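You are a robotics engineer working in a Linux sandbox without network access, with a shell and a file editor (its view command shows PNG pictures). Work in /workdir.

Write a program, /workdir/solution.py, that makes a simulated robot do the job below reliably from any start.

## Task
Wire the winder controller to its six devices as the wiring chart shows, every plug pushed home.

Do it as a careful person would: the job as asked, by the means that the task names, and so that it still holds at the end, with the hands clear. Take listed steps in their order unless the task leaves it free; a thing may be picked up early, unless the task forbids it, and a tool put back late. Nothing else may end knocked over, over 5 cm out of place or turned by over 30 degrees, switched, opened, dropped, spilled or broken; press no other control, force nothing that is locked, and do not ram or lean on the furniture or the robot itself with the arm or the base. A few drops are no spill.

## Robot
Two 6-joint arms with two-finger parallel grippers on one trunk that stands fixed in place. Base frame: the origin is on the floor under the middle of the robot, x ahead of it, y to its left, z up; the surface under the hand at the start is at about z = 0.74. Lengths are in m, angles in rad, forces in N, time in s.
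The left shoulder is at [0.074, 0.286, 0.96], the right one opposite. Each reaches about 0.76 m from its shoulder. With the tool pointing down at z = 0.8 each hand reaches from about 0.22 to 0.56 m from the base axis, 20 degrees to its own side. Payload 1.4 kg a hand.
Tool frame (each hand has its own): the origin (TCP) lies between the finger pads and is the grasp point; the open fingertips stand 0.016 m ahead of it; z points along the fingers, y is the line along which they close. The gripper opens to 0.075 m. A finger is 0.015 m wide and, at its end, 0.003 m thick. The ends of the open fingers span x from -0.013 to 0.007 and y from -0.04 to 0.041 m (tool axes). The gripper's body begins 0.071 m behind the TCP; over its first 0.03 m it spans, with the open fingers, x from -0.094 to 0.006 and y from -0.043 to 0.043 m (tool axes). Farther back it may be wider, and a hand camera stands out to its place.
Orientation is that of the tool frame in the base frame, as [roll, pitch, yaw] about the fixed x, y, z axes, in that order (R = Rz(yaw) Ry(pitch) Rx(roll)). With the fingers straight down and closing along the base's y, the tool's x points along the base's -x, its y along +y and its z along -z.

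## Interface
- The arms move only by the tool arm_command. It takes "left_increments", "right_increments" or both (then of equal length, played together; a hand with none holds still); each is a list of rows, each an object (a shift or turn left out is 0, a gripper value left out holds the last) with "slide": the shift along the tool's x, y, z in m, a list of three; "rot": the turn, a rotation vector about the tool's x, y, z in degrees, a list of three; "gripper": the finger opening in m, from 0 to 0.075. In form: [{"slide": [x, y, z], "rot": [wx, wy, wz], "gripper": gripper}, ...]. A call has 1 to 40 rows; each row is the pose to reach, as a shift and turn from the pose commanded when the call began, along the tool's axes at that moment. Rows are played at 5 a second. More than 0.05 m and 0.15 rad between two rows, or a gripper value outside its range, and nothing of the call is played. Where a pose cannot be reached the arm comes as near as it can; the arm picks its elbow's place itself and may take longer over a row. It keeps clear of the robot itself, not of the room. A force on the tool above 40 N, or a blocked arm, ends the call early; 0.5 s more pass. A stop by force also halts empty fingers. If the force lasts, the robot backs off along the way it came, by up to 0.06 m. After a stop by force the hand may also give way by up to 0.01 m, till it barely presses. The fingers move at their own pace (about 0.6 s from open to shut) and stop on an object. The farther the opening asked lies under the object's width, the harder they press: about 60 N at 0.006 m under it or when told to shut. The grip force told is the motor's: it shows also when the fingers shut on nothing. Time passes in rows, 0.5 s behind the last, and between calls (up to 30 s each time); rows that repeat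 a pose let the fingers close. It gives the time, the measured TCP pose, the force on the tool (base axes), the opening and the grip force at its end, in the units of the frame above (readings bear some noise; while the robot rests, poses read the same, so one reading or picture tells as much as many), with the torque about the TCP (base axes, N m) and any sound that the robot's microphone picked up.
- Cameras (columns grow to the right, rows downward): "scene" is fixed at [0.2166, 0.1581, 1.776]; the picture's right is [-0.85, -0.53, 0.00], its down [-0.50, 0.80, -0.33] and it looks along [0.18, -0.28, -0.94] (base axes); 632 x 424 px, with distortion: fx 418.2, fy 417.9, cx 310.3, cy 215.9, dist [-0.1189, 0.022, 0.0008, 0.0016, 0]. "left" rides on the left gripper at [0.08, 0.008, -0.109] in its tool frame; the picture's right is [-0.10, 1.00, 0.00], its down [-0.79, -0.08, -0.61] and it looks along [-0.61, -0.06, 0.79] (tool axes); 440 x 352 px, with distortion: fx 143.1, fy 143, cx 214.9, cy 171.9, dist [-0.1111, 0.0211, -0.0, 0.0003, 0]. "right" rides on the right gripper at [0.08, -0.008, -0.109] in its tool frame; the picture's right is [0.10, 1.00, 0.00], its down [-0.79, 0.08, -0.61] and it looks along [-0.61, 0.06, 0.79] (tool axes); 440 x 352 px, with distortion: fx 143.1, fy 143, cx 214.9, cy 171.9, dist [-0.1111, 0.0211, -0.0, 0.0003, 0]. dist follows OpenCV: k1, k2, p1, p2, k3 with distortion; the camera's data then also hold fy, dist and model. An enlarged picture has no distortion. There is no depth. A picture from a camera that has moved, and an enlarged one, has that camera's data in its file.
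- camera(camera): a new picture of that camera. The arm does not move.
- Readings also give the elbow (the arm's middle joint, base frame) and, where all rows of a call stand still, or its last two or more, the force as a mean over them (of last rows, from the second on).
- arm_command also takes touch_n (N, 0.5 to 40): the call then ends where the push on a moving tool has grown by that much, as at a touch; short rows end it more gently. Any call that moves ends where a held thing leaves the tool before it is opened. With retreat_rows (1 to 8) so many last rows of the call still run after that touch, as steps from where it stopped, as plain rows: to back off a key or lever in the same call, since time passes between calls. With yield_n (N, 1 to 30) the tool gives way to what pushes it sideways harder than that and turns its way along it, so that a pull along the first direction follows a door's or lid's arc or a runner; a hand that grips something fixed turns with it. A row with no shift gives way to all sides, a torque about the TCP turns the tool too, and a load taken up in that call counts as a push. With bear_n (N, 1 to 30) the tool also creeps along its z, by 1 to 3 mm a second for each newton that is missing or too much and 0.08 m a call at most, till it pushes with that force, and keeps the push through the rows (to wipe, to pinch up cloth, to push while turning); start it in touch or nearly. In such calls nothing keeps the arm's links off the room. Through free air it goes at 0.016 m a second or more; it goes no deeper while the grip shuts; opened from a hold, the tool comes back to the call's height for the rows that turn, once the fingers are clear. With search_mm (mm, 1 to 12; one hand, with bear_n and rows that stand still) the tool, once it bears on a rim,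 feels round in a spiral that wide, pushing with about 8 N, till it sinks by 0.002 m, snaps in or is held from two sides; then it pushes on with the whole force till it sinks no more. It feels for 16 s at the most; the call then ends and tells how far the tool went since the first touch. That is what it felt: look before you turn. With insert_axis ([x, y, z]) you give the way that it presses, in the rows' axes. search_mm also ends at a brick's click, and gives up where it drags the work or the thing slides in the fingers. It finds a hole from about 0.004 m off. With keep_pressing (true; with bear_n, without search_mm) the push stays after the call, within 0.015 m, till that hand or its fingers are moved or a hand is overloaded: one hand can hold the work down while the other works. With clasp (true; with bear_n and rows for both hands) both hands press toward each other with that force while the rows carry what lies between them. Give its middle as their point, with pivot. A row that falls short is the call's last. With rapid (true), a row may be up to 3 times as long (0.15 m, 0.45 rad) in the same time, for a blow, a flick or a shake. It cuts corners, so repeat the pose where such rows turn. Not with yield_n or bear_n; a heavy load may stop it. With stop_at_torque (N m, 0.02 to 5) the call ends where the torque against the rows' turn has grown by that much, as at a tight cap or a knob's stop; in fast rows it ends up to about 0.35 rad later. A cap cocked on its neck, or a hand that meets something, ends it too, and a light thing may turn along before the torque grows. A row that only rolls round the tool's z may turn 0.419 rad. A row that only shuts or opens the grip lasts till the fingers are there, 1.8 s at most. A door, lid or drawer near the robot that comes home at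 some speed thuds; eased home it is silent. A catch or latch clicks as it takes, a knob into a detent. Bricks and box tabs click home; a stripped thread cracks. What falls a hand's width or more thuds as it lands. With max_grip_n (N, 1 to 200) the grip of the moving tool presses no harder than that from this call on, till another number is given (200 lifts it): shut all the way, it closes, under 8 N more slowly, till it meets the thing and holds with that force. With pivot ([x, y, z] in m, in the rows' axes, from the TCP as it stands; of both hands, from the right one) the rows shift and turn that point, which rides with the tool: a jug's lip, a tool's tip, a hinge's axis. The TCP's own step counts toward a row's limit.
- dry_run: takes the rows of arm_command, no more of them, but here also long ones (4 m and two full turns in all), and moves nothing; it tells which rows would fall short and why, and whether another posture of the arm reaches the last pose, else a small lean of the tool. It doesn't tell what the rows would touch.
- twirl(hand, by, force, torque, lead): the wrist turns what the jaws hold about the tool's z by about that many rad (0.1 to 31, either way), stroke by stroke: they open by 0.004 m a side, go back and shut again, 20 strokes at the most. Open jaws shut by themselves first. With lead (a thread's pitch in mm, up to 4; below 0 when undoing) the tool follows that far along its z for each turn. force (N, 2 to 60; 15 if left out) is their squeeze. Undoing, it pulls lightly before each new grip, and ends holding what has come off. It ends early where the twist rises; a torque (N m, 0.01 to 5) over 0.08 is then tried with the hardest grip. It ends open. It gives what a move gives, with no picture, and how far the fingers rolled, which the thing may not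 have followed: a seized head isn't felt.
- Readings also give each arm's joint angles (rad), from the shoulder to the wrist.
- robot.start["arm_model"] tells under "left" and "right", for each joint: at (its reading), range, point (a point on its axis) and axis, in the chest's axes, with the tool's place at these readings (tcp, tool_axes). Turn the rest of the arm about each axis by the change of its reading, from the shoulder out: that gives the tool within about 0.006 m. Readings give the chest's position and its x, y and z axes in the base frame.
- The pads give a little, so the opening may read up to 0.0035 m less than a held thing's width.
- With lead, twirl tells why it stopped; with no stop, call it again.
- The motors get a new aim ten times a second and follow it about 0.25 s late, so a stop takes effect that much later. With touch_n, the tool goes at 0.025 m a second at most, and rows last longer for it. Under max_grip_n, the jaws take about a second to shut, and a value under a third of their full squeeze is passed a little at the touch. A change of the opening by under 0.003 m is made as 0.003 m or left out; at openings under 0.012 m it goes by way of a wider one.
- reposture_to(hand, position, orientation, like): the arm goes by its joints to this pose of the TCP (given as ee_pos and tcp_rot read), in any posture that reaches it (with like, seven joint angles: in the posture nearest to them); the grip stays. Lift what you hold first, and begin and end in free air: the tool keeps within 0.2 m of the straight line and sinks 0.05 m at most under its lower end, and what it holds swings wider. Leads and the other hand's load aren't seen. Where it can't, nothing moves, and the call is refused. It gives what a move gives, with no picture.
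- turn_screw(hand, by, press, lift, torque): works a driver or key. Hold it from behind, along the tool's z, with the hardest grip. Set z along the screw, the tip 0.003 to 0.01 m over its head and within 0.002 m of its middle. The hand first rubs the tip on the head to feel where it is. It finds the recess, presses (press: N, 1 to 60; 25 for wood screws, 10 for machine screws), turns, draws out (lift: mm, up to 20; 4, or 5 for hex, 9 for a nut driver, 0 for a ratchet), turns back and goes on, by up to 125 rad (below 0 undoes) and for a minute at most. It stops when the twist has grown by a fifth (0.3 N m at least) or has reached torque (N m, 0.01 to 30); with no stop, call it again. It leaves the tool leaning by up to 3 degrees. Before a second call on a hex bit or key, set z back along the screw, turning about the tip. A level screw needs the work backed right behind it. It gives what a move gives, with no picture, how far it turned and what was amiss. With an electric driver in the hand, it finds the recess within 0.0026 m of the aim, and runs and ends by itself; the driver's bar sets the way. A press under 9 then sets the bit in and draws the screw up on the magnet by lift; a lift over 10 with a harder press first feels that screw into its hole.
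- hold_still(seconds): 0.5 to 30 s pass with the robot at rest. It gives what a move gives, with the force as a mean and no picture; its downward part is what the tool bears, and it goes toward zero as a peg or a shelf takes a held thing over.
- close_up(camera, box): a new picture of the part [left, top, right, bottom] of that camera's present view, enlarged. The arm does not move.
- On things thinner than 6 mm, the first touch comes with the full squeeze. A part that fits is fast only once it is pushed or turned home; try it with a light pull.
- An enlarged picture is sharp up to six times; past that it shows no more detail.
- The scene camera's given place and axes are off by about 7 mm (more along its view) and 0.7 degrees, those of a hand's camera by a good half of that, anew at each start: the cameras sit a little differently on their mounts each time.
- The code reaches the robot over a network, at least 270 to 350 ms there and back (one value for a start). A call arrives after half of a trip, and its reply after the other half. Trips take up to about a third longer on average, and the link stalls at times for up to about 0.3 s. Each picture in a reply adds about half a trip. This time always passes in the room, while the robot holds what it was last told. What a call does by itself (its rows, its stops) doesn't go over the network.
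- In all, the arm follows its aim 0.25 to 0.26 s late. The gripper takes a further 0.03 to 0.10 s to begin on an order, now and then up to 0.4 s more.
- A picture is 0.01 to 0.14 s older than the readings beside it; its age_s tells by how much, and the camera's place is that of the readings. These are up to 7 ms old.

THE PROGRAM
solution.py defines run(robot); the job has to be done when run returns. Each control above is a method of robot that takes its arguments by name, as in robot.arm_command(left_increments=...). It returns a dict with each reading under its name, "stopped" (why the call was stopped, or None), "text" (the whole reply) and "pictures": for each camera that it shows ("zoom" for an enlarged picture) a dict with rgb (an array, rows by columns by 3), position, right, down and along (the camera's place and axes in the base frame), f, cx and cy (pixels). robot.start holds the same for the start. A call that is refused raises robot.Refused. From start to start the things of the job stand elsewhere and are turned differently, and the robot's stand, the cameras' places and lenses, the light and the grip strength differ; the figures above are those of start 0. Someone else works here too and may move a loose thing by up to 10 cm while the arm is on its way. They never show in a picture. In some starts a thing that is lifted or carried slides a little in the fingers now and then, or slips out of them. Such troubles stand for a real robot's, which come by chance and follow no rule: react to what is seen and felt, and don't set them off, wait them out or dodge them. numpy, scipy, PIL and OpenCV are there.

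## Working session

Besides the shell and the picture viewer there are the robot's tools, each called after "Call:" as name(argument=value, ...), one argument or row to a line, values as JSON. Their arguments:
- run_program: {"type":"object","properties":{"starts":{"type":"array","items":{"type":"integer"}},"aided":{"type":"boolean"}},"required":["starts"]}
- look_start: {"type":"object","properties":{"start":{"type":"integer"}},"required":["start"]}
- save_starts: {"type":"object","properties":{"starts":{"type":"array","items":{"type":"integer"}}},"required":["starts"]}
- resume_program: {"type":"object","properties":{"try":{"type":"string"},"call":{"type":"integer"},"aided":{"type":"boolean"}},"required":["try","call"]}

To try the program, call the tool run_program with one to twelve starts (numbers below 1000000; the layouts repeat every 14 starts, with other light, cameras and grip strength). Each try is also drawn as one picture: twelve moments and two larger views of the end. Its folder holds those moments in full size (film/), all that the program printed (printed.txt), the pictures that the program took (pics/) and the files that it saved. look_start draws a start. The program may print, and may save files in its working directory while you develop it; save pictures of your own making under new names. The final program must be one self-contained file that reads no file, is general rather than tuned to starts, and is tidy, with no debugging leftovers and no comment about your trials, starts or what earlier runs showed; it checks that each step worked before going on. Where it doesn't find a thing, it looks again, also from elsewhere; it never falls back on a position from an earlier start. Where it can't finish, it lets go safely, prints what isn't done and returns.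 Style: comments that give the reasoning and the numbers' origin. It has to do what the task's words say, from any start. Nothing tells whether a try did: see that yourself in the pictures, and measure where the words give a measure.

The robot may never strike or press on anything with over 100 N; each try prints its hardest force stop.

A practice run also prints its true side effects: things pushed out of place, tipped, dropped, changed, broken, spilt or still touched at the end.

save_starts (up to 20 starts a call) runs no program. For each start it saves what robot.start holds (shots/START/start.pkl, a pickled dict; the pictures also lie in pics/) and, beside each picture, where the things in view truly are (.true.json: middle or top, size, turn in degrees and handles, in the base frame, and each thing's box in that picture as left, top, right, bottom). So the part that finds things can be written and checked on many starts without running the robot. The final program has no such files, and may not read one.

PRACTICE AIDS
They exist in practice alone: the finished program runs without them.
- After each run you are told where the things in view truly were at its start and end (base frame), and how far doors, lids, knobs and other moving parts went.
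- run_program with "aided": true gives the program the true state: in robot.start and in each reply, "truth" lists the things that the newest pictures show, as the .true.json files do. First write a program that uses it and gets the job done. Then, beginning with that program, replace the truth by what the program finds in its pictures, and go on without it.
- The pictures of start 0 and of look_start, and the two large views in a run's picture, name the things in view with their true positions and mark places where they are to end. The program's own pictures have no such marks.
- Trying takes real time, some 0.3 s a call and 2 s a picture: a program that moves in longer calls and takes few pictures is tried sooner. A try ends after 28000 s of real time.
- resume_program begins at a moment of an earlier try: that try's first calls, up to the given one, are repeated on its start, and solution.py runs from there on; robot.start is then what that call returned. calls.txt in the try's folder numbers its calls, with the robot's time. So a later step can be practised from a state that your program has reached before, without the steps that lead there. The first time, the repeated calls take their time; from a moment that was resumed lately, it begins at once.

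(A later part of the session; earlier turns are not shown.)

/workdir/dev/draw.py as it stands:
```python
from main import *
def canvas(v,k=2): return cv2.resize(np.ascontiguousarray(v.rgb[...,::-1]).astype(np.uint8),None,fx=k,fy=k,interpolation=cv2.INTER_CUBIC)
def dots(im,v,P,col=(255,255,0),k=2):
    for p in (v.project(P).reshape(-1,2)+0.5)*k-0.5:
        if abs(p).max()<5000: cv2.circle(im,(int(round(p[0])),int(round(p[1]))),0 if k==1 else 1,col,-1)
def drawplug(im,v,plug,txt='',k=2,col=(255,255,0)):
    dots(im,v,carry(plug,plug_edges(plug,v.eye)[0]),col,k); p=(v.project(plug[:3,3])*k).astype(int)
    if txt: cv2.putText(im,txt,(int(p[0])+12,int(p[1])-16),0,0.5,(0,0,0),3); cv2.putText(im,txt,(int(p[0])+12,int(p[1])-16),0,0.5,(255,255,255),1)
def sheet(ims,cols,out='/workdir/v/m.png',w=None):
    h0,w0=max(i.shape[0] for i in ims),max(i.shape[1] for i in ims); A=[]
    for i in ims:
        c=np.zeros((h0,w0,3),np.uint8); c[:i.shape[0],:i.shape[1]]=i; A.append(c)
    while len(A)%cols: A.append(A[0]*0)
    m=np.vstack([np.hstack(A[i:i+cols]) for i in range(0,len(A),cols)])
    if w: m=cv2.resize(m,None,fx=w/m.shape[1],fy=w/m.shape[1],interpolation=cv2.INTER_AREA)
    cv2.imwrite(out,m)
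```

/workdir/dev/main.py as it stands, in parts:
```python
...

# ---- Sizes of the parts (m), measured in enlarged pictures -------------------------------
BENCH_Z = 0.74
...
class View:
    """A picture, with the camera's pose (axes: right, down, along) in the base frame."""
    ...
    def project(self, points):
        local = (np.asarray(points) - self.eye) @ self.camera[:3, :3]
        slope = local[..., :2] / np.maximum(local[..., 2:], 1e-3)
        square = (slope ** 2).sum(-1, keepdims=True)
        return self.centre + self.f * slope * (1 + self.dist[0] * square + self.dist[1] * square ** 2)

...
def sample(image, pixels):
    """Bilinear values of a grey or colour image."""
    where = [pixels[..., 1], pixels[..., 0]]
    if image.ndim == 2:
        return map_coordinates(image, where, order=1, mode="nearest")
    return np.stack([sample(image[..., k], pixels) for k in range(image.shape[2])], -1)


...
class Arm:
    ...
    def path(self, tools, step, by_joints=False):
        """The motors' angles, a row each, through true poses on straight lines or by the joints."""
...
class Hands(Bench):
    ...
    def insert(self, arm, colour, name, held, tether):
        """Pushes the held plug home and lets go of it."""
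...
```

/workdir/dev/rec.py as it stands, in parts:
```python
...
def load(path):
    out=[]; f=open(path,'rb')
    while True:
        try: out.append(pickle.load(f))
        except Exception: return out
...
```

```bash
cd /workdir; ls runs | tail -12; cat dev/lg.sh; sh dev/lg.sh 024_start17 200 | head -230
```

```text
019_start0
020_start0
020_start5
021_start0
022_start0
023_start15
023_start18
024_start17
024_start24
025_start24
026_start24
027_start24
#!/bin/sh
grep -v "rank\|checkpoint" /workdir/runs/$1/log.txt | sed 's/    \[view \([0-9]*\) .*/[v\1]/' | tr '\n' '\r' | sed 's/\]\r\[v/ /g; s/\(\[v[0-9 ]*\]\)\r/\1 /g' | tr '\r' '\n' | sed 's/  */ /g' | cut -c1-${2:-200}
survey: misfit 0.53 {'controller': [0.512, -0.053, -0.004, 0.005], 'right': [0.366, -0.394, -1.576, -0.011], 'left': [0.368, 0.287, 1.571, -0.015]}
[v0] chart ['yellow', 'orange', 'purple', 'white', 'blue', 'red'] [0.86 0.92 0.83 0.88 0.84 0.83] 1.0
[v1 2] Connection white right cost 2.8 [29. 0. 0.] False ('right', 0) [ 0.451 -0.223] -83 spot [0.337 0.0272 0.7483] t 63.9
 plug [ 448.2 -221.9 749.3] moved [-2.6 1.2 3.3]
 down [ 2.8 -0.9 -0. ] short -0.6 width 14.6 
 in hand [-0.8 0.1 -0.1] [-0. -0.1 0.1] 0.96 0.0146
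 socket [ 0. -1. 1.] 0.91 depth -9.0
 before: tip [-1.9 1.9 0.7] rot [0.4 0. 0. ] F [-1.4 6.3 -2.4] 
 drive 24: tip [12.4 -0.8 0.5] rot [-0.4 -0.9 -0.3] F [-3.2 -4.9 -1.7] snap 
[v5 6] Connection white right cost 0.5 [35. 0. 0.] False ('controller', 3) [ 0.36 -0.017] 26 spot None t 109.7
 plug [355.4 -19. 753.6] moved [-4.6 -2.4 4.1]
 down [-0.3 -1. -0.5] short -1.2 width 14.9 
 in hand [-0.4 0.1 1.6] [-0. -0. 0.1] 0.97 0.0148
 socket [ 0. -0.6 2. ] 0.96 depth -10.3
 before: tip [-2.4 0.8 -0.6] rot [-0.2 0.3 0.3] F [-4.3 -1.6 0.7] 
 drive 24: tip [11.7 0.5 0.2] rot [ 1.3 0.1 -0.2] F [-2.4 -2.3 -0.9] snap 
[v9 10] Connection orange right cost 4.5 [35. 0. 0.] False ('left', 0) [0.325 0.237] 88 spot [ 0.4263 -0.1531 0.7483] t 137.5
 plug [319.8 234.3 749.8] moved [-4.8 -2.3 2.7]
 down [ 0.2 -0.3 0.2] short 1.3 width 14.9 
 in hand [-0.3 0.1 0.1] [-0. -0.4 0.4] 0.93 0.0149
 socket [0. 1.4 2.8] 0.92 depth -8.9
 before: tip [-4.8 1.9 -5.3] rot [ 0.1 0.4 -0. ] F [-6.7 2. 0.4] 
 drive 24: tip [15.8 0.4 0.5] rot [-0.1 -1.2 0.3] F [-3. 0. -1.3] snap 
[v13 14] Connection orange right cost 2.5 [35. 8. 0.] False ('controller', 1) [ 0.452 -0.146] -41 spot None t 176.1
 plug [ 448.5 -147.8 751.5] moved [-3.8 -1.7 5.6]
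 down [ 1.9 1.4 -2.3] short -1.6 width 14.9 
 in hand [-0.6 0.2 2.5] [0. 1.4 0.1] 0.93 0.0148
 socket [0. 0.2 2. ] 0.97 depth -5.8
 before: tip [-4. 0.4 -0.2] rot [-0.5 0.5 0.5] F [-6.8 -5.6 1.3] 
 drive 24: tip [14.2 -1.4 -0.5] rot [ 0.9 0.9 -0.3] F [-4.9 -4. -0.7] snap 
[v17 18] Connection purple right cost 8.5 [ 40. 0. -12.] False ('left', 1) [0.43 0.109] 116 spot [ 0.4262 -0.1731 0.7483] t 204.7
 plug [426.4 110.9 749.6] moved [-3.3 1.4 1.5]
 down [-0.2 -1.4 0.1] short -0.6 width 15.1 
 in hand [ 1.1 -0.1 -0.1] [-0. -0.2 -0.6] 0.78 0.0149
 socket [0. 1.8 2.2] 0.91 depth -8.3
 before: tip [-4.6 0.2 -5.3] rot [ 0.2 0. -0.1] F [-8.6 4.2 0.4] 
 drive 24: tip [3.7 4.6 1.7] rot [ 0.9 1.5 -0.1] F [ 5.6 -6.1 1.1] 
 drive 29: tip [3.4 6.2 3.4] rot [0.9 1.3 0.3] F [-3.3 0.6 -0.2] 
 pull 2: tip [-6.4 -1.1 -4.5] rot [ 0.4 1.6 -0.8] F [-11.2 7.8 0.3] 
 in hand [-0.2 0.2 0.1] [ 0. -0.1 0.6] 0.83 0.0149
 socket [ 0. -2. 1.] 0.92 depth -13.5
 before: tip [-2.4 -3.9 7.5] rot [-0.6 -0.7 -0.3] F [-9. 3.8 -0.5] 
 drive 24: tip [3.6 5.2 6.7] rot [ 0.9 1.6 -0. ] F [-2.9 0.7 -0.2] 
 drive 29: tip [3.1 6.5 7.4] rot [0.6 0.8 0.5] F [-4.8 1.2 -0.2] 
 pull 2: tip [-5.3 -1.1 0.7] rot [ 0.1 0.7 -0.9] F [-10.5 7.1 1. ] 
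 in hand [0.1 0. 0.2] [ 0. -0.9 0.3] 0.80 0.0149
 socket [ 0. 0. -0.2] 0.91 depth -10.9
 before: tip [-4.2 -2.1 8.3] rot [-0.4 -0.8 -0.1] F [-2.4 0.2 0.1] 
 drive 24: tip [ 3.8 -0.8 2.9] rot [ 0.2 0.8 -0.3] F [-6.9 1.3 1.8] 
 drive 29: tip [3.8 0.3 2.8] rot [0.2 0.9 0. ] F [-11. 3.2 0.1] 
 pull 2: tip [-3.9 -3. -2.4] rot [-0.1 0.8 -0.8] F [-11.6 6.6 1.2] 
 in hand [-0.1 0.1 -0.3] [-0. 0.9 0.1] 0.89 0.0149
 socket [ 0. -0.4 -0.2] 0.91 depth -13.1
 before: tip [-2.3 -2.7 7.8] rot [-0.2 -0.5 -0.2] F [-9.8 5.7 1. ] 
 drive 24: tip [3.4 2.8 4.6] rot [0.6 0.9 0.3] F [-11.9 4. 2.2] 
 drive 29: tip [3. 3.5 4.2] rot [0.4 0.9 0.2] F [-8.5 3.6 -0.1] 
 pull 2: tip [-7.6 -4.1 -5.5] rot [ 0.1 1.5 -0.9] F [-11.2 7.2 0.7] 
Trouble: the purple plug did not go home
[v24 25] Connection yellow right cost 11.5 [35. 0. 0.] False ('controller', 0) [ 0.397 -0.333] -81 spot [ 0.276 -0.2325 0.7483] t 304.4
 plug [ 393.8 -335.2 749.4] moved [-3.4 -2.4 1.9]
 down [ 0.7 -1. 0.5] short -0.2 width 14.9 
 in hand [-1.5 0.1 -0.2] [ 0. -0.2 0.2] 0.97 0.0149
 socket [0. 1. 2.6] 0.97 depth -5.6
 before: tip [-3.9 -0.3 -3.2] rot [-0. 0.2 0.3] F [-8.3 -9. 1.8] 
 drive 24: tip [15.1 -1.6 -0.5] rot [ 0.6 1.4 -0.4] F [-1.2 -0.5 -0.2] snap 
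[v28 29] Connection yellow left cost 2.4 [29. 0. 0.] False ('left', 2) [ 0.306 -0.17 ] -53 spot None t 340.9
 plug [ 304.3 -170.7 747.4] moved [-2.2 -1.2 0.8]
 down [ 0.9 2.4 -0.2] short 0.6 width 14.6 
 in hand [ 0.7 -0.1 0.2] [-0. -0.5 0.1] 0.99 0.0146
 socket [ 0. 1.2 -0.4] 0.94 depth -6.8
 before: tip [-2.5 -0.8 1.7] rot [-0.3 -0.3 -0.3] F [-2.4 -3.8 -0.6] 
 drive 24: tip [16.2 0.9 0.6] rot [-0.3 -0.3 0.5] F [ 0.5 0.1 -3. ] snap 
[v32 33] Connection blue left cost 14.3 [ 35. 8. -12.] False ('controller', 4) [0.532 0.284] 79 spot [0.3375 0.1672 0.7483] t 377.5
 plug [530.1 288.4 746.6] moved [-1.5 4.3 -0.4]
 down [-2.7 -3.4 -1.3] short -2.6 width 14.6 
 other fit 0.51
 in hand [ 1.4 0.3 -0.6] [ 0. -2.5 0.5] 0.24 0.0142
 socket [0. 0.6 2.2] 0.37 depth -7.1
 before: tip [-3.9 0.4 -3.2] rot [ 0.3 0.1 -0. ] F [-7.2 7.7 0.2] 
 drive 24: tip [15.9 10.7 2.5] rot [ 1.5 -1. 1.2] F [ 1.1 -2.5 -0.1] 
 drive 29: tip [18.2 9.8 2.6] rot [ 1.5 -0.7 1.4] F [-9.7 10.6 0.9] 
 drive 33: tip [18.5 10.2 7.4] rot [ 0.6 -0.8 1.6] F [ 0.7 -1.2 -0.4] 
[v36 37 38] inspect {('controller', 4): []}
[v39 40] Connection blue right cost 6.1 [35. 8. 0.] False ('right', 1) [ 0.458 -0.172] -61 spot [0.3221 0.0673 0.7483] t 436.0
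 plug [ 454.1 -173.7 750.3] moved [-3.5 -2. 2.8]
 down [-2.8 -1.8 -1.1] short -4.5 width 14.8 
 in hand [-0.7 0.3 -0.1] [-0. 3.2 0.5] 0.88 0.0148
 socket [0. 0. 0.] 0.00 depth -99.3
Trouble: the right hand was stopped on its way: stopped in row 8 (right hand): the arm was blocked; the commanded pose is now the measured one
[v43 44] Connection red right cost 5.8 [29. 0. 0.] False ('right', 2) [ 0.301 -0.31 ] -79 spot [0.3221 0.0673 0.7483] t 472.7
 plug [ 297.9 -311. 749.3] moved [-3.6 -1.4 2.2]
 down [0.3 1.2 0.5] short -1.6 width 14.8 
 in hand [-0.4 0.1 0.5] [0. 0. 0.3] 0.89 0.0146
 socket [ 0. -2.2 1.2] 0.91 depth -10.4
 before: tip [-2.3 -1.1 -0.9] rot [-0.6 -0.2 0. ] F [-1.3 0.1 -0.2] 
 drive 24: tip [11. 0.5 0.7] rot [-0.7 -0.6 -0.4] F [ 0.3 -5. 2.2] snap 
[v47 48] Relaying red right cost 5.8 [0. 0. 0.] False [ 0.2827 -0.0278] False 0.096 landing [ 0.2917 -0.0526] [0. 1.] t 513.5
 down [-2.8 -3.5 0.3] short 0.9 width 2.3 
 lay [ 0.271 -0.039 0.846] 2.0
[v50 51] Connection red right cost 3.0 [40. 15. 0.] False ('controller', 5) [0.222 0.047] 148 spot None t 533.8
 plug [216.1 45.9 750. ] moved [-6. -1.2 2.4]
 down [ 0. 0.9 -0.5] short -2.3 width 14.2 
 in hand [-0.9 0.1 0.8] [-0. -1. 0.1] 0.84 0.0142
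 socket [-0. 0.2 2. ] 0.97 depth -9.6
 before: tip [-3.2 -1.2 -1.7] rot [-0.2 0.4 0.3] F [-3.7 0.5 1.6] 
 drive 24: tip [10.8 0.5 0.2] rot [-0. 0.8 -0.1] F [-4.8 -1.2 0. ] snap 
[v54 55] Connection purple left cost 5.7 [29. 0. 0.] False ('left', 1) [0.392 0.21 ] 61 spot [ 0.3963 -0.153 0.7483] t 568.1
 plug [386.7 206.3 748.2] moved [-5.2 -4. 1.2]
 down [ 1.8 0.7 -0.1] short -2.5 width 14.6 
 in hand [-0.7 -0. 0.4] [ 0. -0. 0.3] 0.91 0.0146
 socket [ 0. 1. -0.8] 0.90 depth -8.3
 before: tip [-3.8 -1.2 2.6] rot [-0.4 0. -0.1] F [-2.3 -3.8 -0.6] 
 drive 24: tip [ 5.3 -2. 0.7] rot [-0.4 1.3 0.3] F [-4.3 -1.2 -0.6] 
 drive 29: tip [ 5.3 -2.8 1.2] rot [-0.9 0.9 0.4] F [-4.2 -3.5 -1.2] 
 pull 2: tip [-5.5 -3.9 -0.4] rot [-0.7 2.1 0.4] F [1.2 5.9 0.4] 
 in hand [-0.6 0. 0.2] [-0. -0.1 0.1] 0.93 0.0146
 socket [ 0. 0.4 -0.2] 0.92 depth -8.2
 before: tip [-4. -0.7 0.6] rot [ 0.4 -0.3 -0.3] F [-2.5 -5.3 -2. ] 
 drive 24: tip [4.5 1.9 1. ] rot [-0.6 1.4 1.4] F [-3.5 -0.9 -0.3] 
 drive 29: tip [15.4 -0.1 1.1] rot [-0.9 -0.4 0.3] F [-2.7 -5.6 -2.6] snap 
[v59 60] Relaying purple left cost 6.3 [0. 0. 0.] False [ 0.2638 -0.0536] False 0.096 landing [ 0.3667 -0.0329] [-0. -1.] t 633.2
 down [-1.4 1.6 -2. ] short -1.1 width 2.5 
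[v62 63] Relaying purple left cost 5.9 [0. 0. 0.] False [ 0.3456 -0.0327] False 0.076 landing [0.3373 0.1272] [-0. -1.] t 653.5
 down [-0.4 2. -1.5] short -1.2 width 2.7 
[v65 66] Trouble: no lead can be taken as it lies
[v67 68] Trouble: no lead can be taken as it lies
[v69 70] Trouble: no lead can be taken as it lies
[v71 72] Trouble: no lead can be taken as it lies
[v73 74] Trouble: no lead can be taken as it lies
[v75 76] Trouble: no lead can be taken as it lies
[v77 78] Trouble: no lead can be taken as it lies
[v79 80] Trouble: no lead can be taken as it lies
[v81 82] Trouble: no lead can be taken as it lies
[v83 84] Trouble: no lead can be taken as it lies
[v85 86] Trouble: no lead can be taken as it lies
[v87 88] Trouble: no lead can be taken as it lies
[v89 90] Trouble: no lead can be taken as it lies
[v91 92] Trouble: no lead can be taken as it lies
[v93 94] Trouble: no lead can be taken as it lies
[v95 96] Trouble: no lead can be taken as it lies
[v97 98] Trouble: no lead can be taken as it lies
[v99 100] Trouble: no lead can be taken as it lies
[v101 102] Trouble: no lead can be taken as it lies
[v103 104] Trouble: no lead can be taken as it lies
[v105 106] Trouble: no lead can be taken as it lies
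[v107 108] Trouble: no lead can be taken as it lies
[v109 110] Trouble: no lead can be taken as it lies
[v111 112] Trouble: no lead can be taken as it lies
[v113 114] Trouble: no lead can be taken as it lies
[v115 116] Trouble: no lead can be taken as it lies
[v117 118] Trouble: no lead can be taken as it lies
[v119 120] Trouble: no lead can be taken as it lies
[v121 122] Trouble: no lead can be taken as it lies
the purple plug is not known to be home in controller socket 3; the blue plug is not known to be home in controller socket 5; the blue plug is not known to be home in right socket 2
wiring right
```

```bash
cd /workdir; cat dev/showv.py | head -60; python dev/showv.py runs/024_start17/views.pkl 2 59,60,62,63,65,66; ls runs/024_start17 | head -80
```

```text
import sys,pickle; sys.path.insert(0,'/workdir/dev')
from draw import *
BGR=dict(red=(80,80,255),orange=(0,160,255),yellow=(0,255,255),blue=(255,180,80),purple=(255,80,255),white=(255,255,255))
def mk(rec):
    tag,rgb,cam,tool,f,c,w,k=rec
    v=View.__new__(View); v.rgb=rgb.astype(np.float32); v.camera,v.tool,v.f,v.centre,v.width,v.dist=cam,tool,f,c,w,np.zeros(5); return tag,v,k
def show(recs,cols=3,w=1600,out='/workdir/v/m.png'):
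    ims=[]
    for r in recs:
        tag,v,k=mk(r); im=canvas(v)
        if 'plug' in k: drawplug(im,v,k['plug'])
        if 'socket' in k:
            for r_ in (0.0056,0.0094,0.0132,0.0177): dots(im,v,carry(k['socket'],surface(0,r_,CIRCLE)),(255,0,255))
        for c,P in k.get('cords',{}).items():
            if len(P):
                G=P.copy(); G[:,2]=BENCH_Z; dots(im,v,G[P[:,2]>RAISED_Z],BGR[c]); dots(im,v,P,(0,0,0))
        for c,L in k.get('lying',{}).items():
            for p in L: drawplug(im,v,p,c[0])
        for p in k.get('crossings',[]): cv2.circle(im,tuple(int(x) for x in v.project(p)*2),25,(0,0,255),2)
        cv2.putText(im,tag,(5,25),0,0.9,(255,255,0),2); ims.append(im)
    sheet(ims,cols,out,w)
if __name__=='__main__':
    import rec; V=rec.load(sys.argv[1]); a=sys.argv[2:]; V=[(f'{i} '+v[0],*v[1:]) for i,v in enumerate(V)]
    sel=a[1] if len(a)>1 else ':'
    V=V[slice(*[int(x) if x else None for x in sel.split(':')])] if ':' in sel else [V[int(x)] for x in sel.split(',')] if sel[0].isdigit() else [v for v in V if sel in v[0]]
    if len(a)>2: V=V[slice(*[int(x) if x else None for x in a[2].split(':')])]
    show(V,int(a[0]) if a else 3,w=int(a[3]) if len(a)>3 else 1600)
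calls.pkl
calls.txt
end.ck
film
film.png
log.txt
pics
printed.txt
s0.ck
s1.ck
s10.ck
s11.ck
s12.ck
s13.ck
s14.ck
s15.ck
s16.ck
s17.ck
s18.ck
s19.ck
s2.ck
s20.ck
s21.ck
s22.ck
s23.ck
s24.ck
s25.ck
s26.ck
s27.ck
s28.ck
s29.ck
s3.ck
s30.ck
s31.ck
s32.ck
s33.ck
s34.ck
s35.ck
s36.ck
s37.ck
s38.ck
s39.ck
s4.ck
s40.ck
s41.ck
s42.ck
s43.ck
s44.ck
s5.ck
s6.ck
s7.ck
s8.ck
s9.ck
solution.py
views.pkl
```

View /workdir/v/m.png

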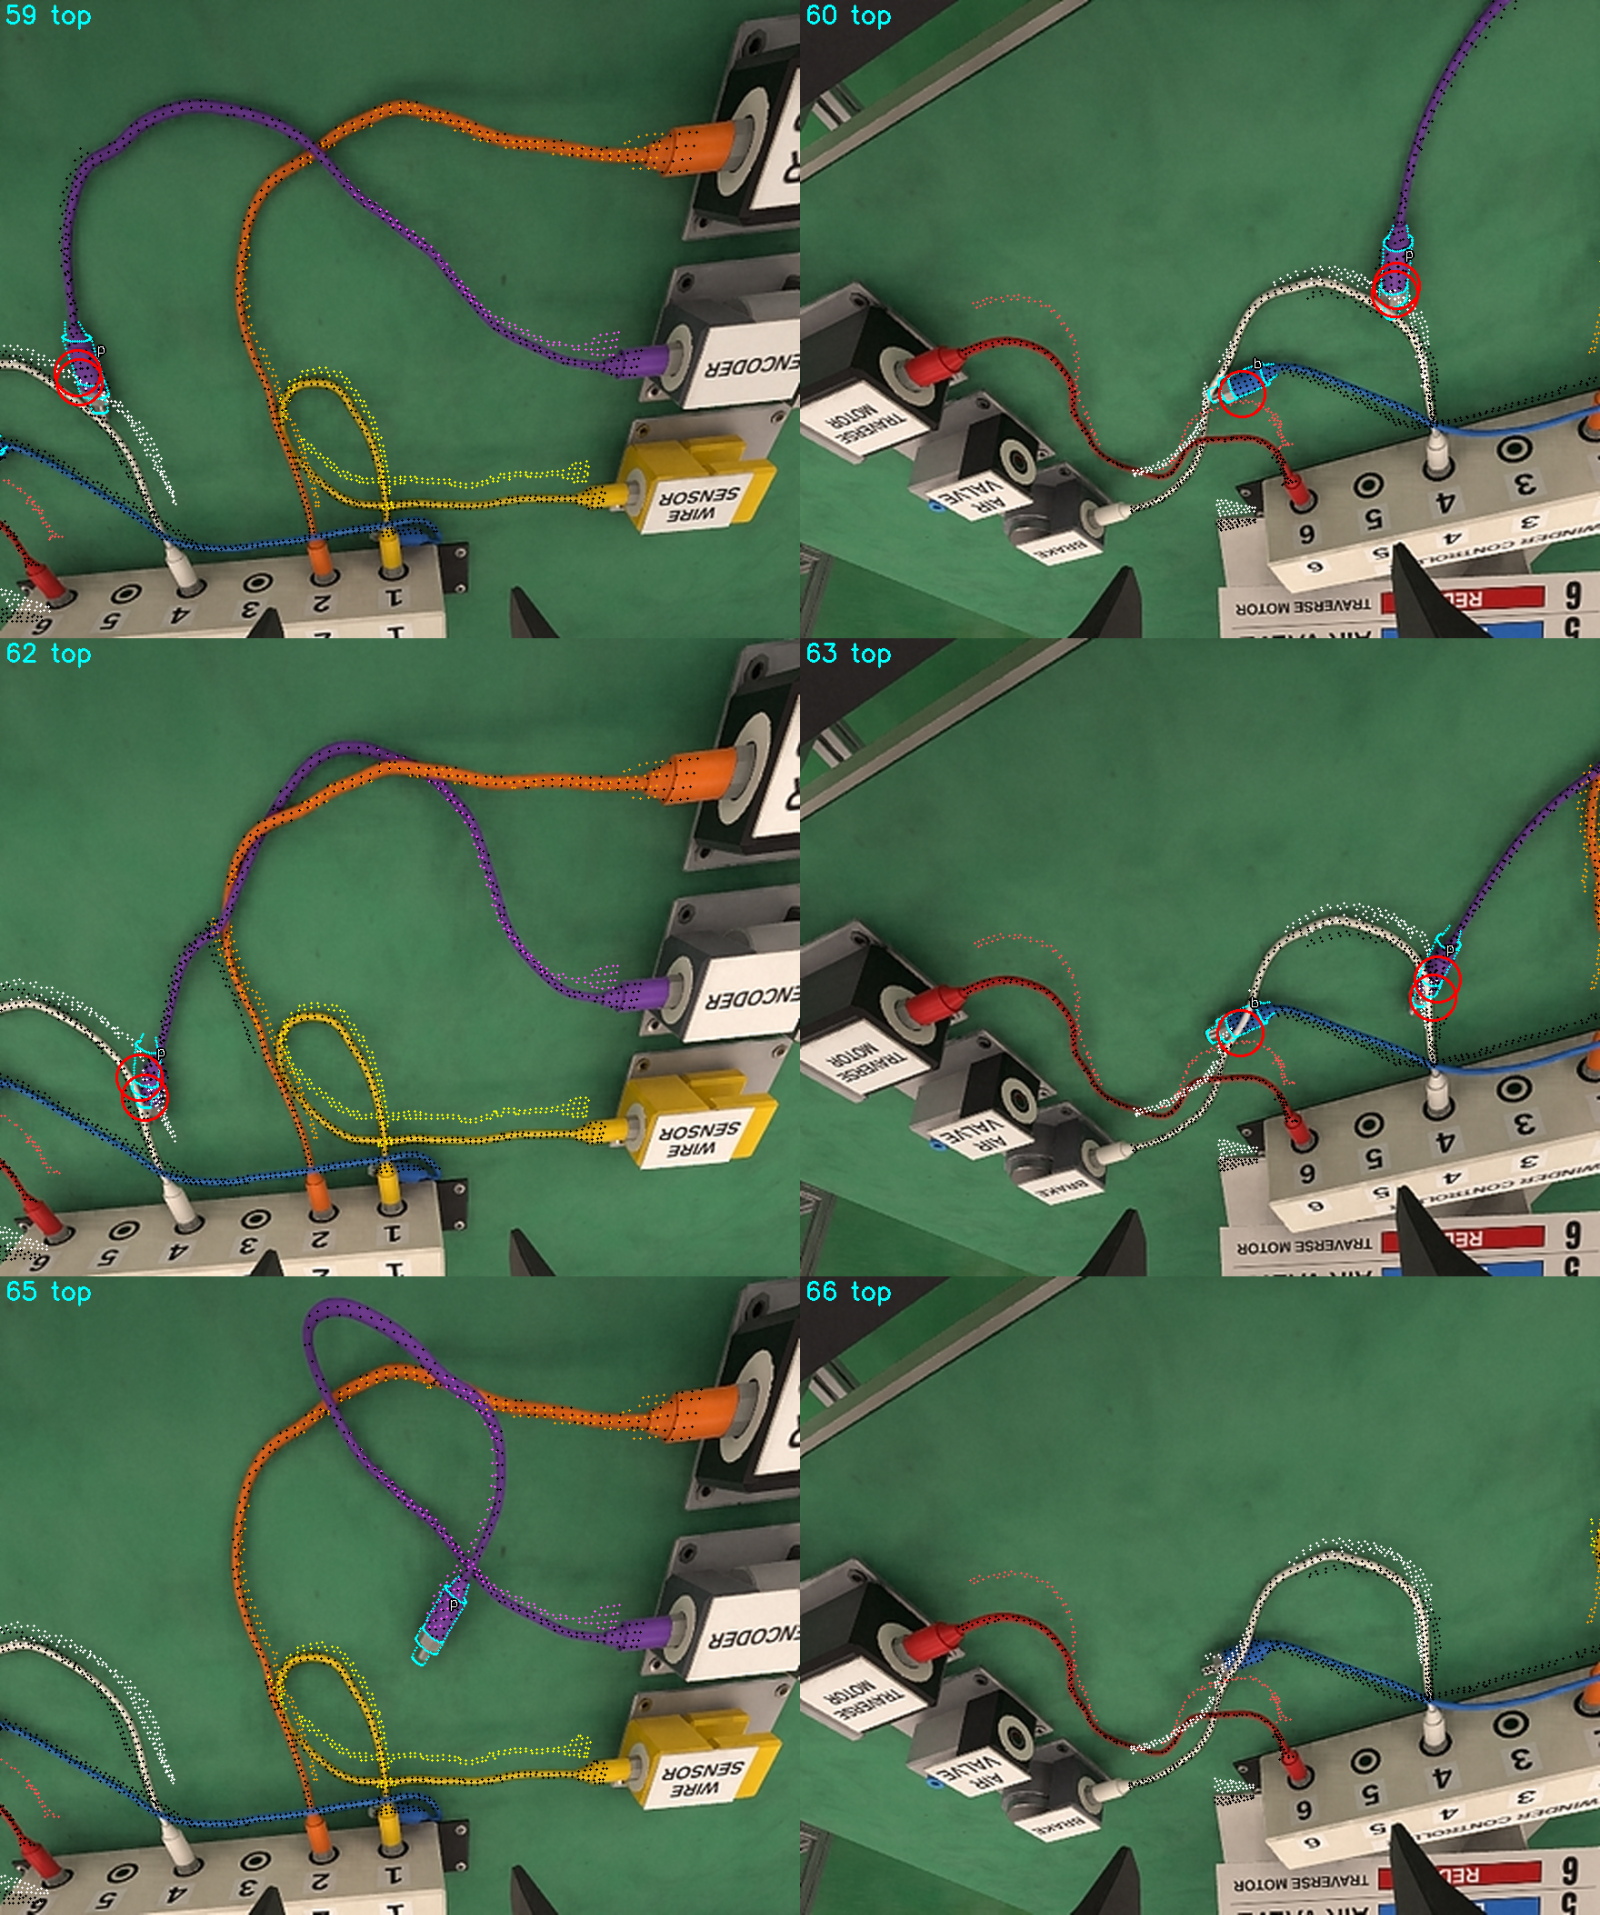

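```bash
cd /workdir; python dev/showv.py runs/024_start17/views.pkl 3 32,33,34,35,39,40,41,42,43
```

```text
(no output)
```

View /workdir/v/m.png

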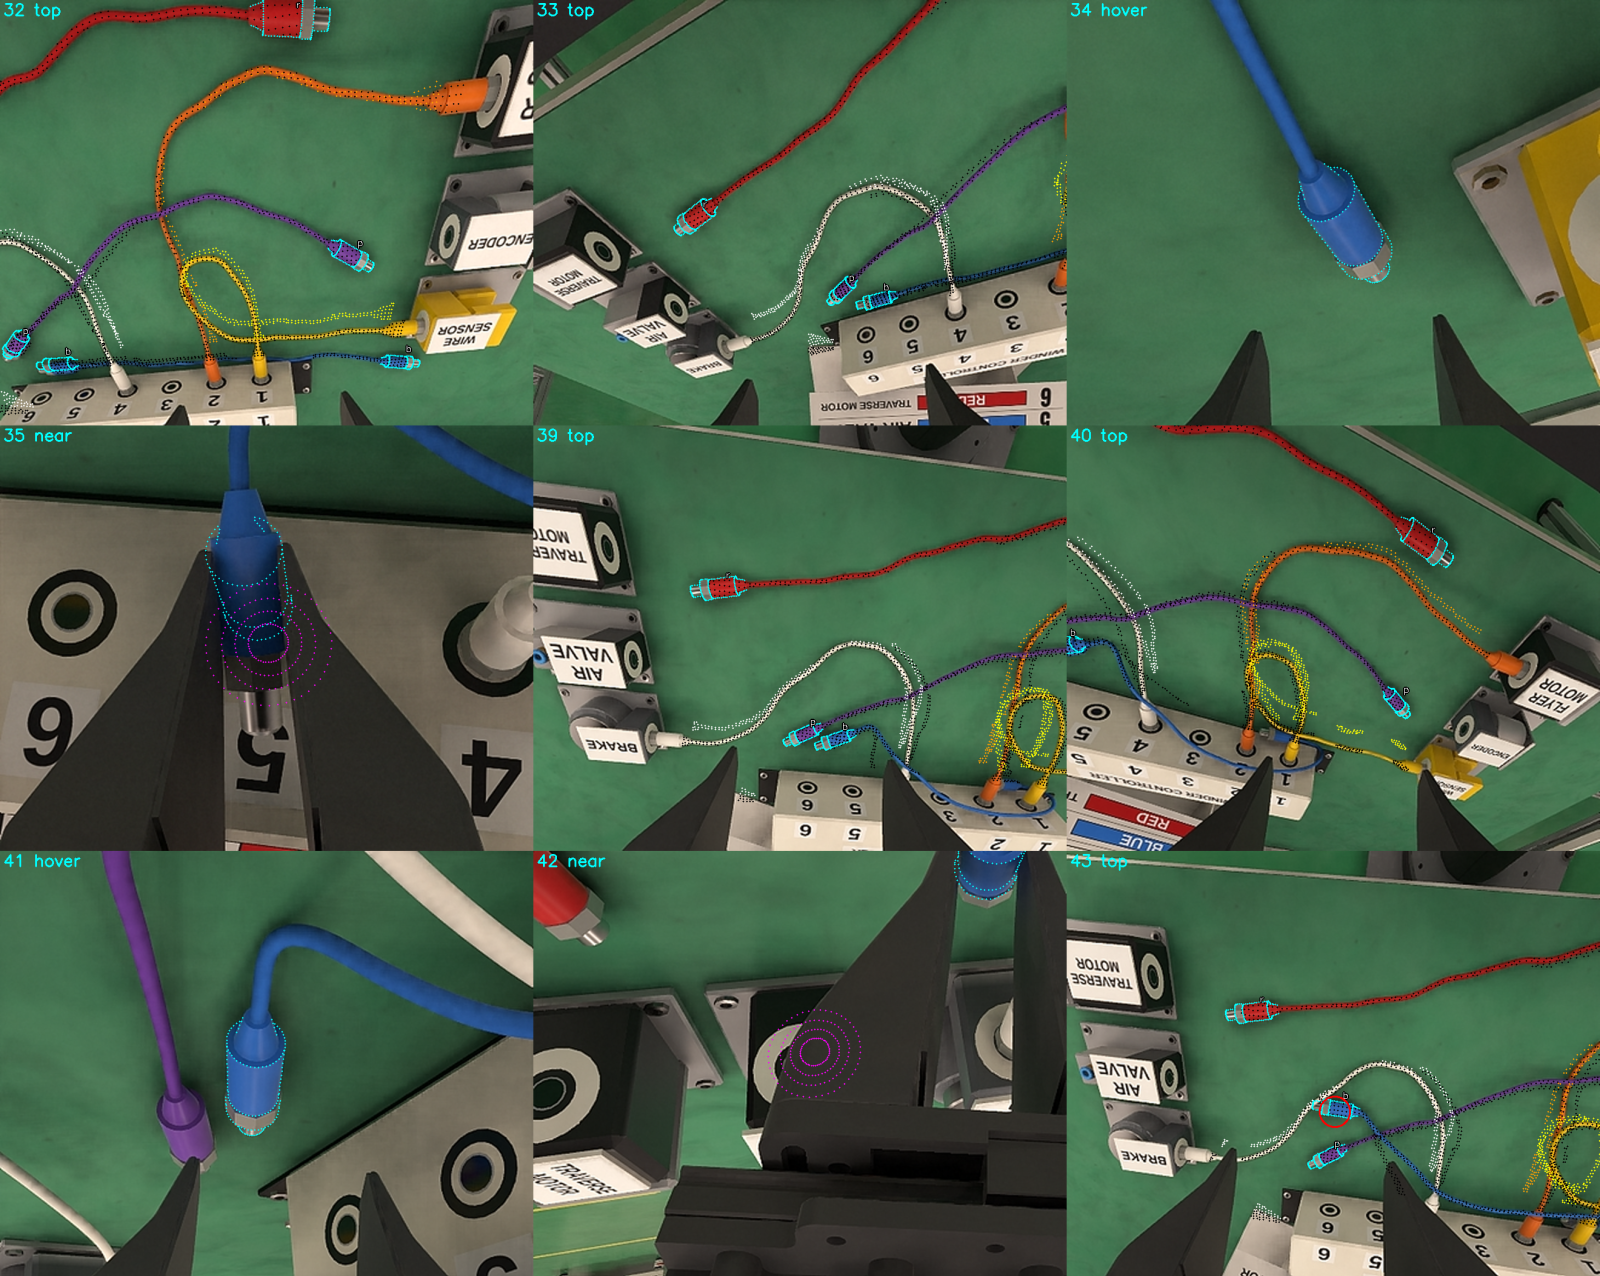

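```bash
cd /workdir; ls shots/0 shots/0/pics; ls dev | tr '\n' ' '; grep -n "rank" runs/024_start17/log.txt | head -24; python - <<'E'
import cv2,numpy as np,glob
ims=[]
for k in range(14):
    f=glob.glob(f'/workdir/shots/{k}/pics/*scene.png')[0]
    im=cv2.imread(f); ims.append(im)
print(ims[0].shape)
E
```

```text
shots/0:
pics
start.pkl

shots/0/pics:
000_left.json
000_left.png
000_left.true.json
000_right.json
000_right.png
000_right.true.json
000_scene.json
000_scene.png
000_scene.true.json
__pycache__ build.sh calls.py ck.py devrun.py draw.py exp.py exp_head.py final.py full.py lg.sh lib0.py main.py mont.py old.py rec.py rings0.py showv.py t1.py t10.py t11.py t12.py t13.py t14.py t15.py t16.py t17.py t18.py t19.py t2.py t20.py t21.py t22.py t23.py t24.py t25.py t26.py t3.py t30.py t31.py t32.py t33.py t34.py t4.py t40.py t41.py t42.py t43.py t44.py t45.py t46.py t47.py t48.py t49.py t5.py t50.py t6.py t7.py t8.py t9.py truth.py 7:    red rank 7.8 outlook 23.8 2.7 right ('right', 2) [ 0.302 -0.316]
8:    orange rank 1.0 outlook 16.8 3.5 left ('left', 0) [ 0.306 -0.238]
9:    yellow rank 1.9 outlook 16.8 7.1 left ('left', 2) [0.346 0.127]
10:    blue rank 3.1 outlook 16.7 12.3 left ('controller', 4) [0.532 0.285]
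11:    purple rank 2.2 outlook 16.8 8.4 right ('left', 1) [ 0.498 -0.354]
12:    white rank 0.9 outlook 16.9 2.8 right ('right', 0) [ 0.451 -0.223]
23:    red rank 0.5 outlook 21.4 2.0 right ('right', 2) [ 0.302 -0.312]
24:    orange rank 1.1 outlook 21.4 4.3 right ('left', 0) [0.325 0.236]
25:    yellow rank 2.2 outlook 21.5 8.5 left ('left', 2) [0.348 0.133]
26:    blue rank 3.3 outlook 21.5 13.1 left ('controller', 4) [0.538 0.293]
27:    purple rank 2.1 outlook 21.4 8.5 right ('left', 1) [0.432 0.111]
28:    white rank -15.0 outlook 0.0 0.5 right ('controller', 3) [ 0.36  -0.017]
39:    red rank 5.5 outlook 21.6 1.8 right ('right', 2) [ 0.302 -0.312]
40:    orange rank 1.5 outlook 17.0 4.5 right ('left', 0) [0.325 0.237]
41:    yellow rank 2.4 outlook 16.9 8.6 left ('left', 2) [0.347 0.135]
42:    blue rank 3.3 outlook 16.6 13.1 left ('controller', 4) [0.537 0.293]
43:    purple rank 2.4 outlook 17.0 8.5 right ('left', 1) [0.431 0.111]
54:    red rank 5.4 outlook 20.8 2.8 right ('right', 2) [ 0.302 -0.312]
55:    orange rank -15.0 outlook 0.0 2.5 right ('controller', 1) [ 0.452 -0.146]
56:    yellow rank 3.8 outlook 17.5 9.9 left ('left', 2) [0.347 0.134]
57:    blue rank 7.5 outlook 20.4 13.0 left ('controller', 4) [0.538 0.293]
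58:    purple rank 2.4 outlook 16.1 9.7 right ('left', 1) [0.428 0.107]
69:    red rank 6.5 outlook 21.1 4.6 right ('controller', 5) [ 0.302 -0.309]
70:    yellow rank 2.5 outlook 16.1 8.8 left ('left', 2) [0.347 0.134]
(424, 632, 3)
```

```bash
cd /workdir; cat > dev/t51.py <<'E'
import sys,pickle; sys.path.insert(0,'/workdir/dev')
from main import *
ims=[]
for k in range(14):
    s=pickle.load(open(f'/workdir/shots/{k}/start.pkl','rb'))
    v=View(s['pictures']['scene'])
    x,y=np.mgrid[0.8:0.12:-0.00125,0.48:-0.6:-0.002]
    x,y=np.mgrid[0.78:0.14:-0.002,0.48:-0.6:-0.002]
    im=sample(v.rgb,v.project(np.stack([x,y,0*x+0.745],-1)))[...,::-1].clip(0,255).astype(np.uint8).copy()
    cv2.putText(im,str(k),(5,25),0,0.9,(255,255,0),2); ims.append(im)
ims.append(0*ims[0])
cv2.imwrite('/workdir/v/m.png',np.vstack([np.hstack(ims[i:i+3]) for i in range(0,15,3)]))
E
python dev/t51.py
```

```text
(no output)
```

View /workdir/v/m.png

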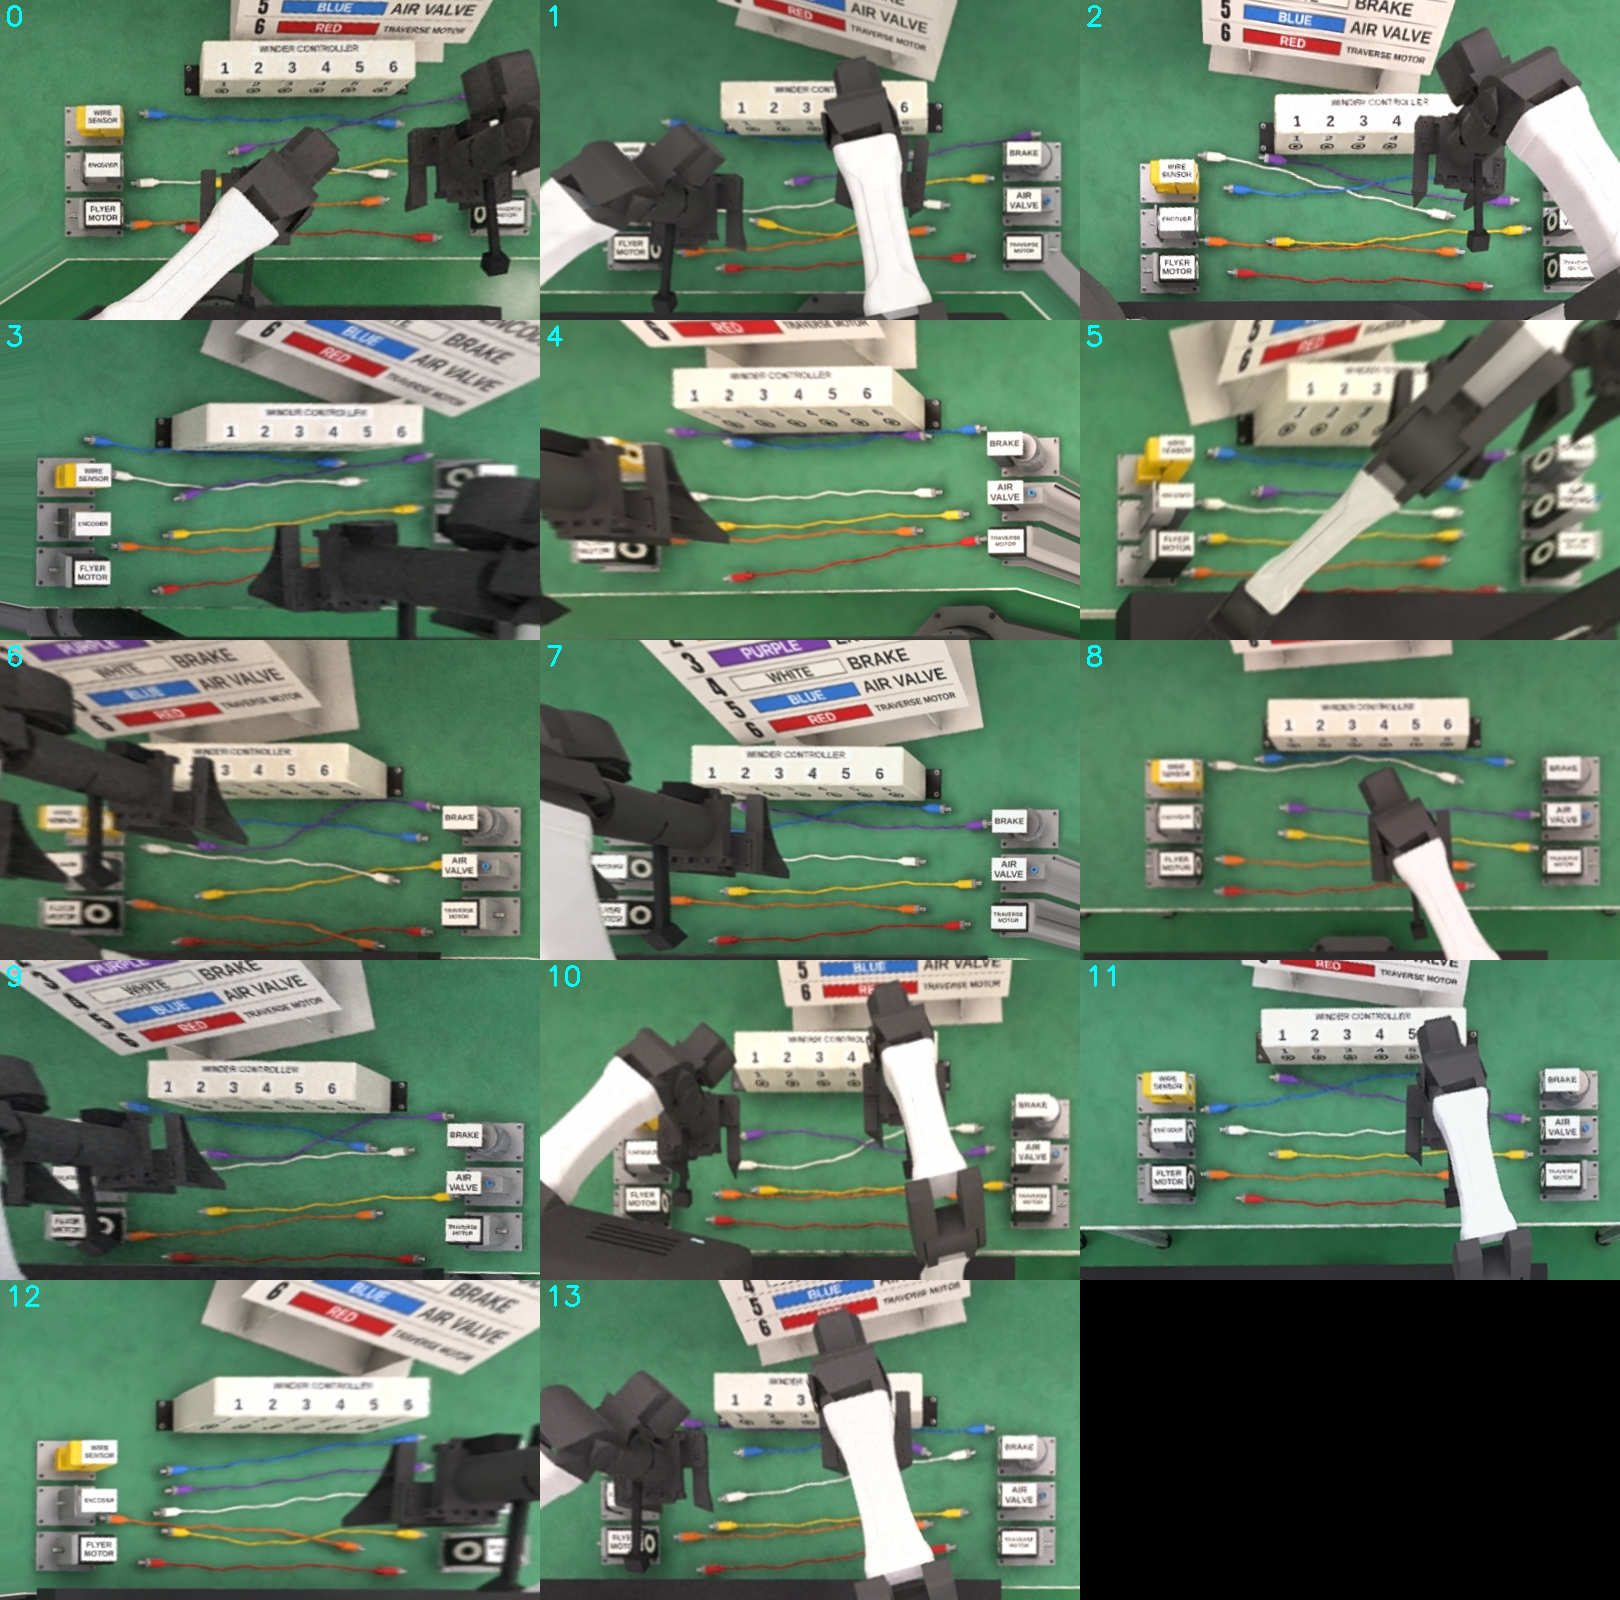

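```bash
cd /workdir; cat dev/rec.py dev/devrun.py dev/ck.py; cat dev/t46.py; ls runs/*/calls.pkl
```

```text
import pickle,sys,time,zlib
class Rec:
    """Records every call and reply."""
    def __init__(s,robot,name='calls.pkl'):
        s._r=robot; s.start=robot.start; s.Refused=robot.Refused; s.n=0; s._f=open(name,'wb'); pickle.dump(('start',{},robot.start,0),s._f)
    def __getattr__(s,k):
        if k.startswith('__'): raise AttributeError(k)
        def f(**kw):
            t=time.time(); r=getattr(s._r,k)(**kw); s.n+=1
            pickle.dump((k,kw,r,time.time()-t),s._f); s._f.flush(); return r
        return f
def load(path):
    out=[]; f=open(path,'rb')
    while True:
        try: out.append(pickle.load(f))
        except Exception: return out
def quiet():
    sys.stdout=open('log.txt','w',buffering=1)
class Replay:
    """Gives the recorded replies in their order."""
    class Refused(Exception): pass
    def __init__(s,path,n=0):
        s._c=load(path); s.start=s._c[0][2]; s.n=n
    def __getattr__(s,k):
        if k.startswith('_'): raise AttributeError(k)
        def f(**kw):
            s.n+=1; assert s._c[s.n][0]==k,(s.n,k,s._c[s.n][0]); return s._c[s.n][2]
        return f
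import sys
sys.path.insert(0,'/workdir/dev')
import main
from main import *
import rec,pickle,ck
np.set_printoptions(precision=4,suppress=True,linewidth=250)
_f=[None]; _n=[0]; _last=[None]
def DEBUG(v,tag,**k):
    if _f[0] is None: _f[0]=open('views.pkl','wb')
    pickle.dump((tag,v.rgb.astype(np.uint8),v.camera,getattr(v,'tool',np.eye(4)),v.f,v.centre,getattr(v,'width',0),k),_f[0]); _f[0].flush()
    if tag in ('bad grip','top','chart','inspect'): print(f'    [view {_n[0]} {tag}]')
    _n[0]+=1
def STATE(p,tag):
    arm=p.arm; P=inverse(p.socket)@arm.tool@p.held@rolled(-p.roll)
    print(f"  {tag}: tip",np.round(carry(P,PIN_TIP*AHEAD)*1000,1),"rot",np.round(np.degrees(turn_vector(P[:3,:3])),1),"F",np.round(arm.force@p.socket[:3,:3],1),arm.heard,(arm.hitch or "")[:70])
_k=[0]
def CHECKPOINT(J):
    if _last[0]==J.robot.n: return
    _last[0]=J.robot.n; ck.save(J,f's{_k[0]}'); _k[0]+=1
main.DEBUG=DEBUG; main.STATE=STATE; main.CHECKPOINT=CHECKPOINT
CH={'yellow':(0,'left',2),'orange':(1,'left',0),'purple':(2,'left',1),'white':(3,'right',0),'blue':(4,'right',1),'red':(5,'right',2)}
WIRING={c:(('controller',k),(row,j)) for c,(k,row,j) in CH.items()}
def fresh(J):
    from collections import Counter
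    for k,v in dict(cords={},wiring=WIRING,pushes={},misses=[],setbacks=Counter(),unsure={},crossings=np.zeros((0,3))).items():
        if not hasattr(J,k): setattr(J,k,v)
    return J
import pickle,os,numpy as np
def save(job,name):
    r=job.robot; job.robot=None
    for a in job.arms: a.robot=None
    views=job.cell.views; job.cell.views=[]
    pickle.dump(job,open(name+'.ck','wb')); job.cell.views=views
    job.robot=r
    for a in job.arms: a.robot=r
    print('checkpoint',name,'after call',getattr(r,'n',None))
def load(path,robot):
    job=pickle.load(open(path,'rb')); job.robot=robot
    for a in job.arms: a.robot=robot
    return job
from devrun import *
import time
for a in sys.argv[1:]:
    run,c=a.split('/')
    J=fresh(ck.load(f'/workdir/runs/{run}/{c}.ck',None)); J.misses=[]; J.search=lambda *a:None
    print(run,c,J.seated.values()); t=time.time(); s=J.next_step()
    print('  ->',s and (type(s).__name__,s.colour,round(s.cost,1)),round(time.time()-t,1))
runs/007_start0/calls.pkl
runs/007_start3/calls.pkl
runs/007_start5/calls.pkl
runs/007_start9/calls.pkl
runs/008_start10/calls.pkl
runs/008_start2/calls.pkl
runs/009_start0/calls.pkl
runs/010_start0/calls.pkl
runs/011_start0/calls.pkl
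runs/012_start0/calls.pkl
runs/013_start0/calls.pkl
runs/014_start0/calls.pkl
runs/015_start0/calls.pkl
runs/015_start5/calls.pkl
runs/016_start0/calls.pkl
runs/017_start0/calls.pkl
runs/018_start0/calls.pkl
runs/019_start0/calls.pkl
runs/020_start0/calls.pkl
runs/020_start5/calls.pkl
runs/021_start0/calls.pkl
runs/022_start0/calls.pkl
runs/023_start15/calls.pkl
runs/023_start18/calls.pkl
runs/024_start17/calls.pkl
runs/024_start24/calls.pkl
runs/025_start24/calls.pkl
runs/026_start24/calls.pkl
runs/027_start24/calls.pkl
```

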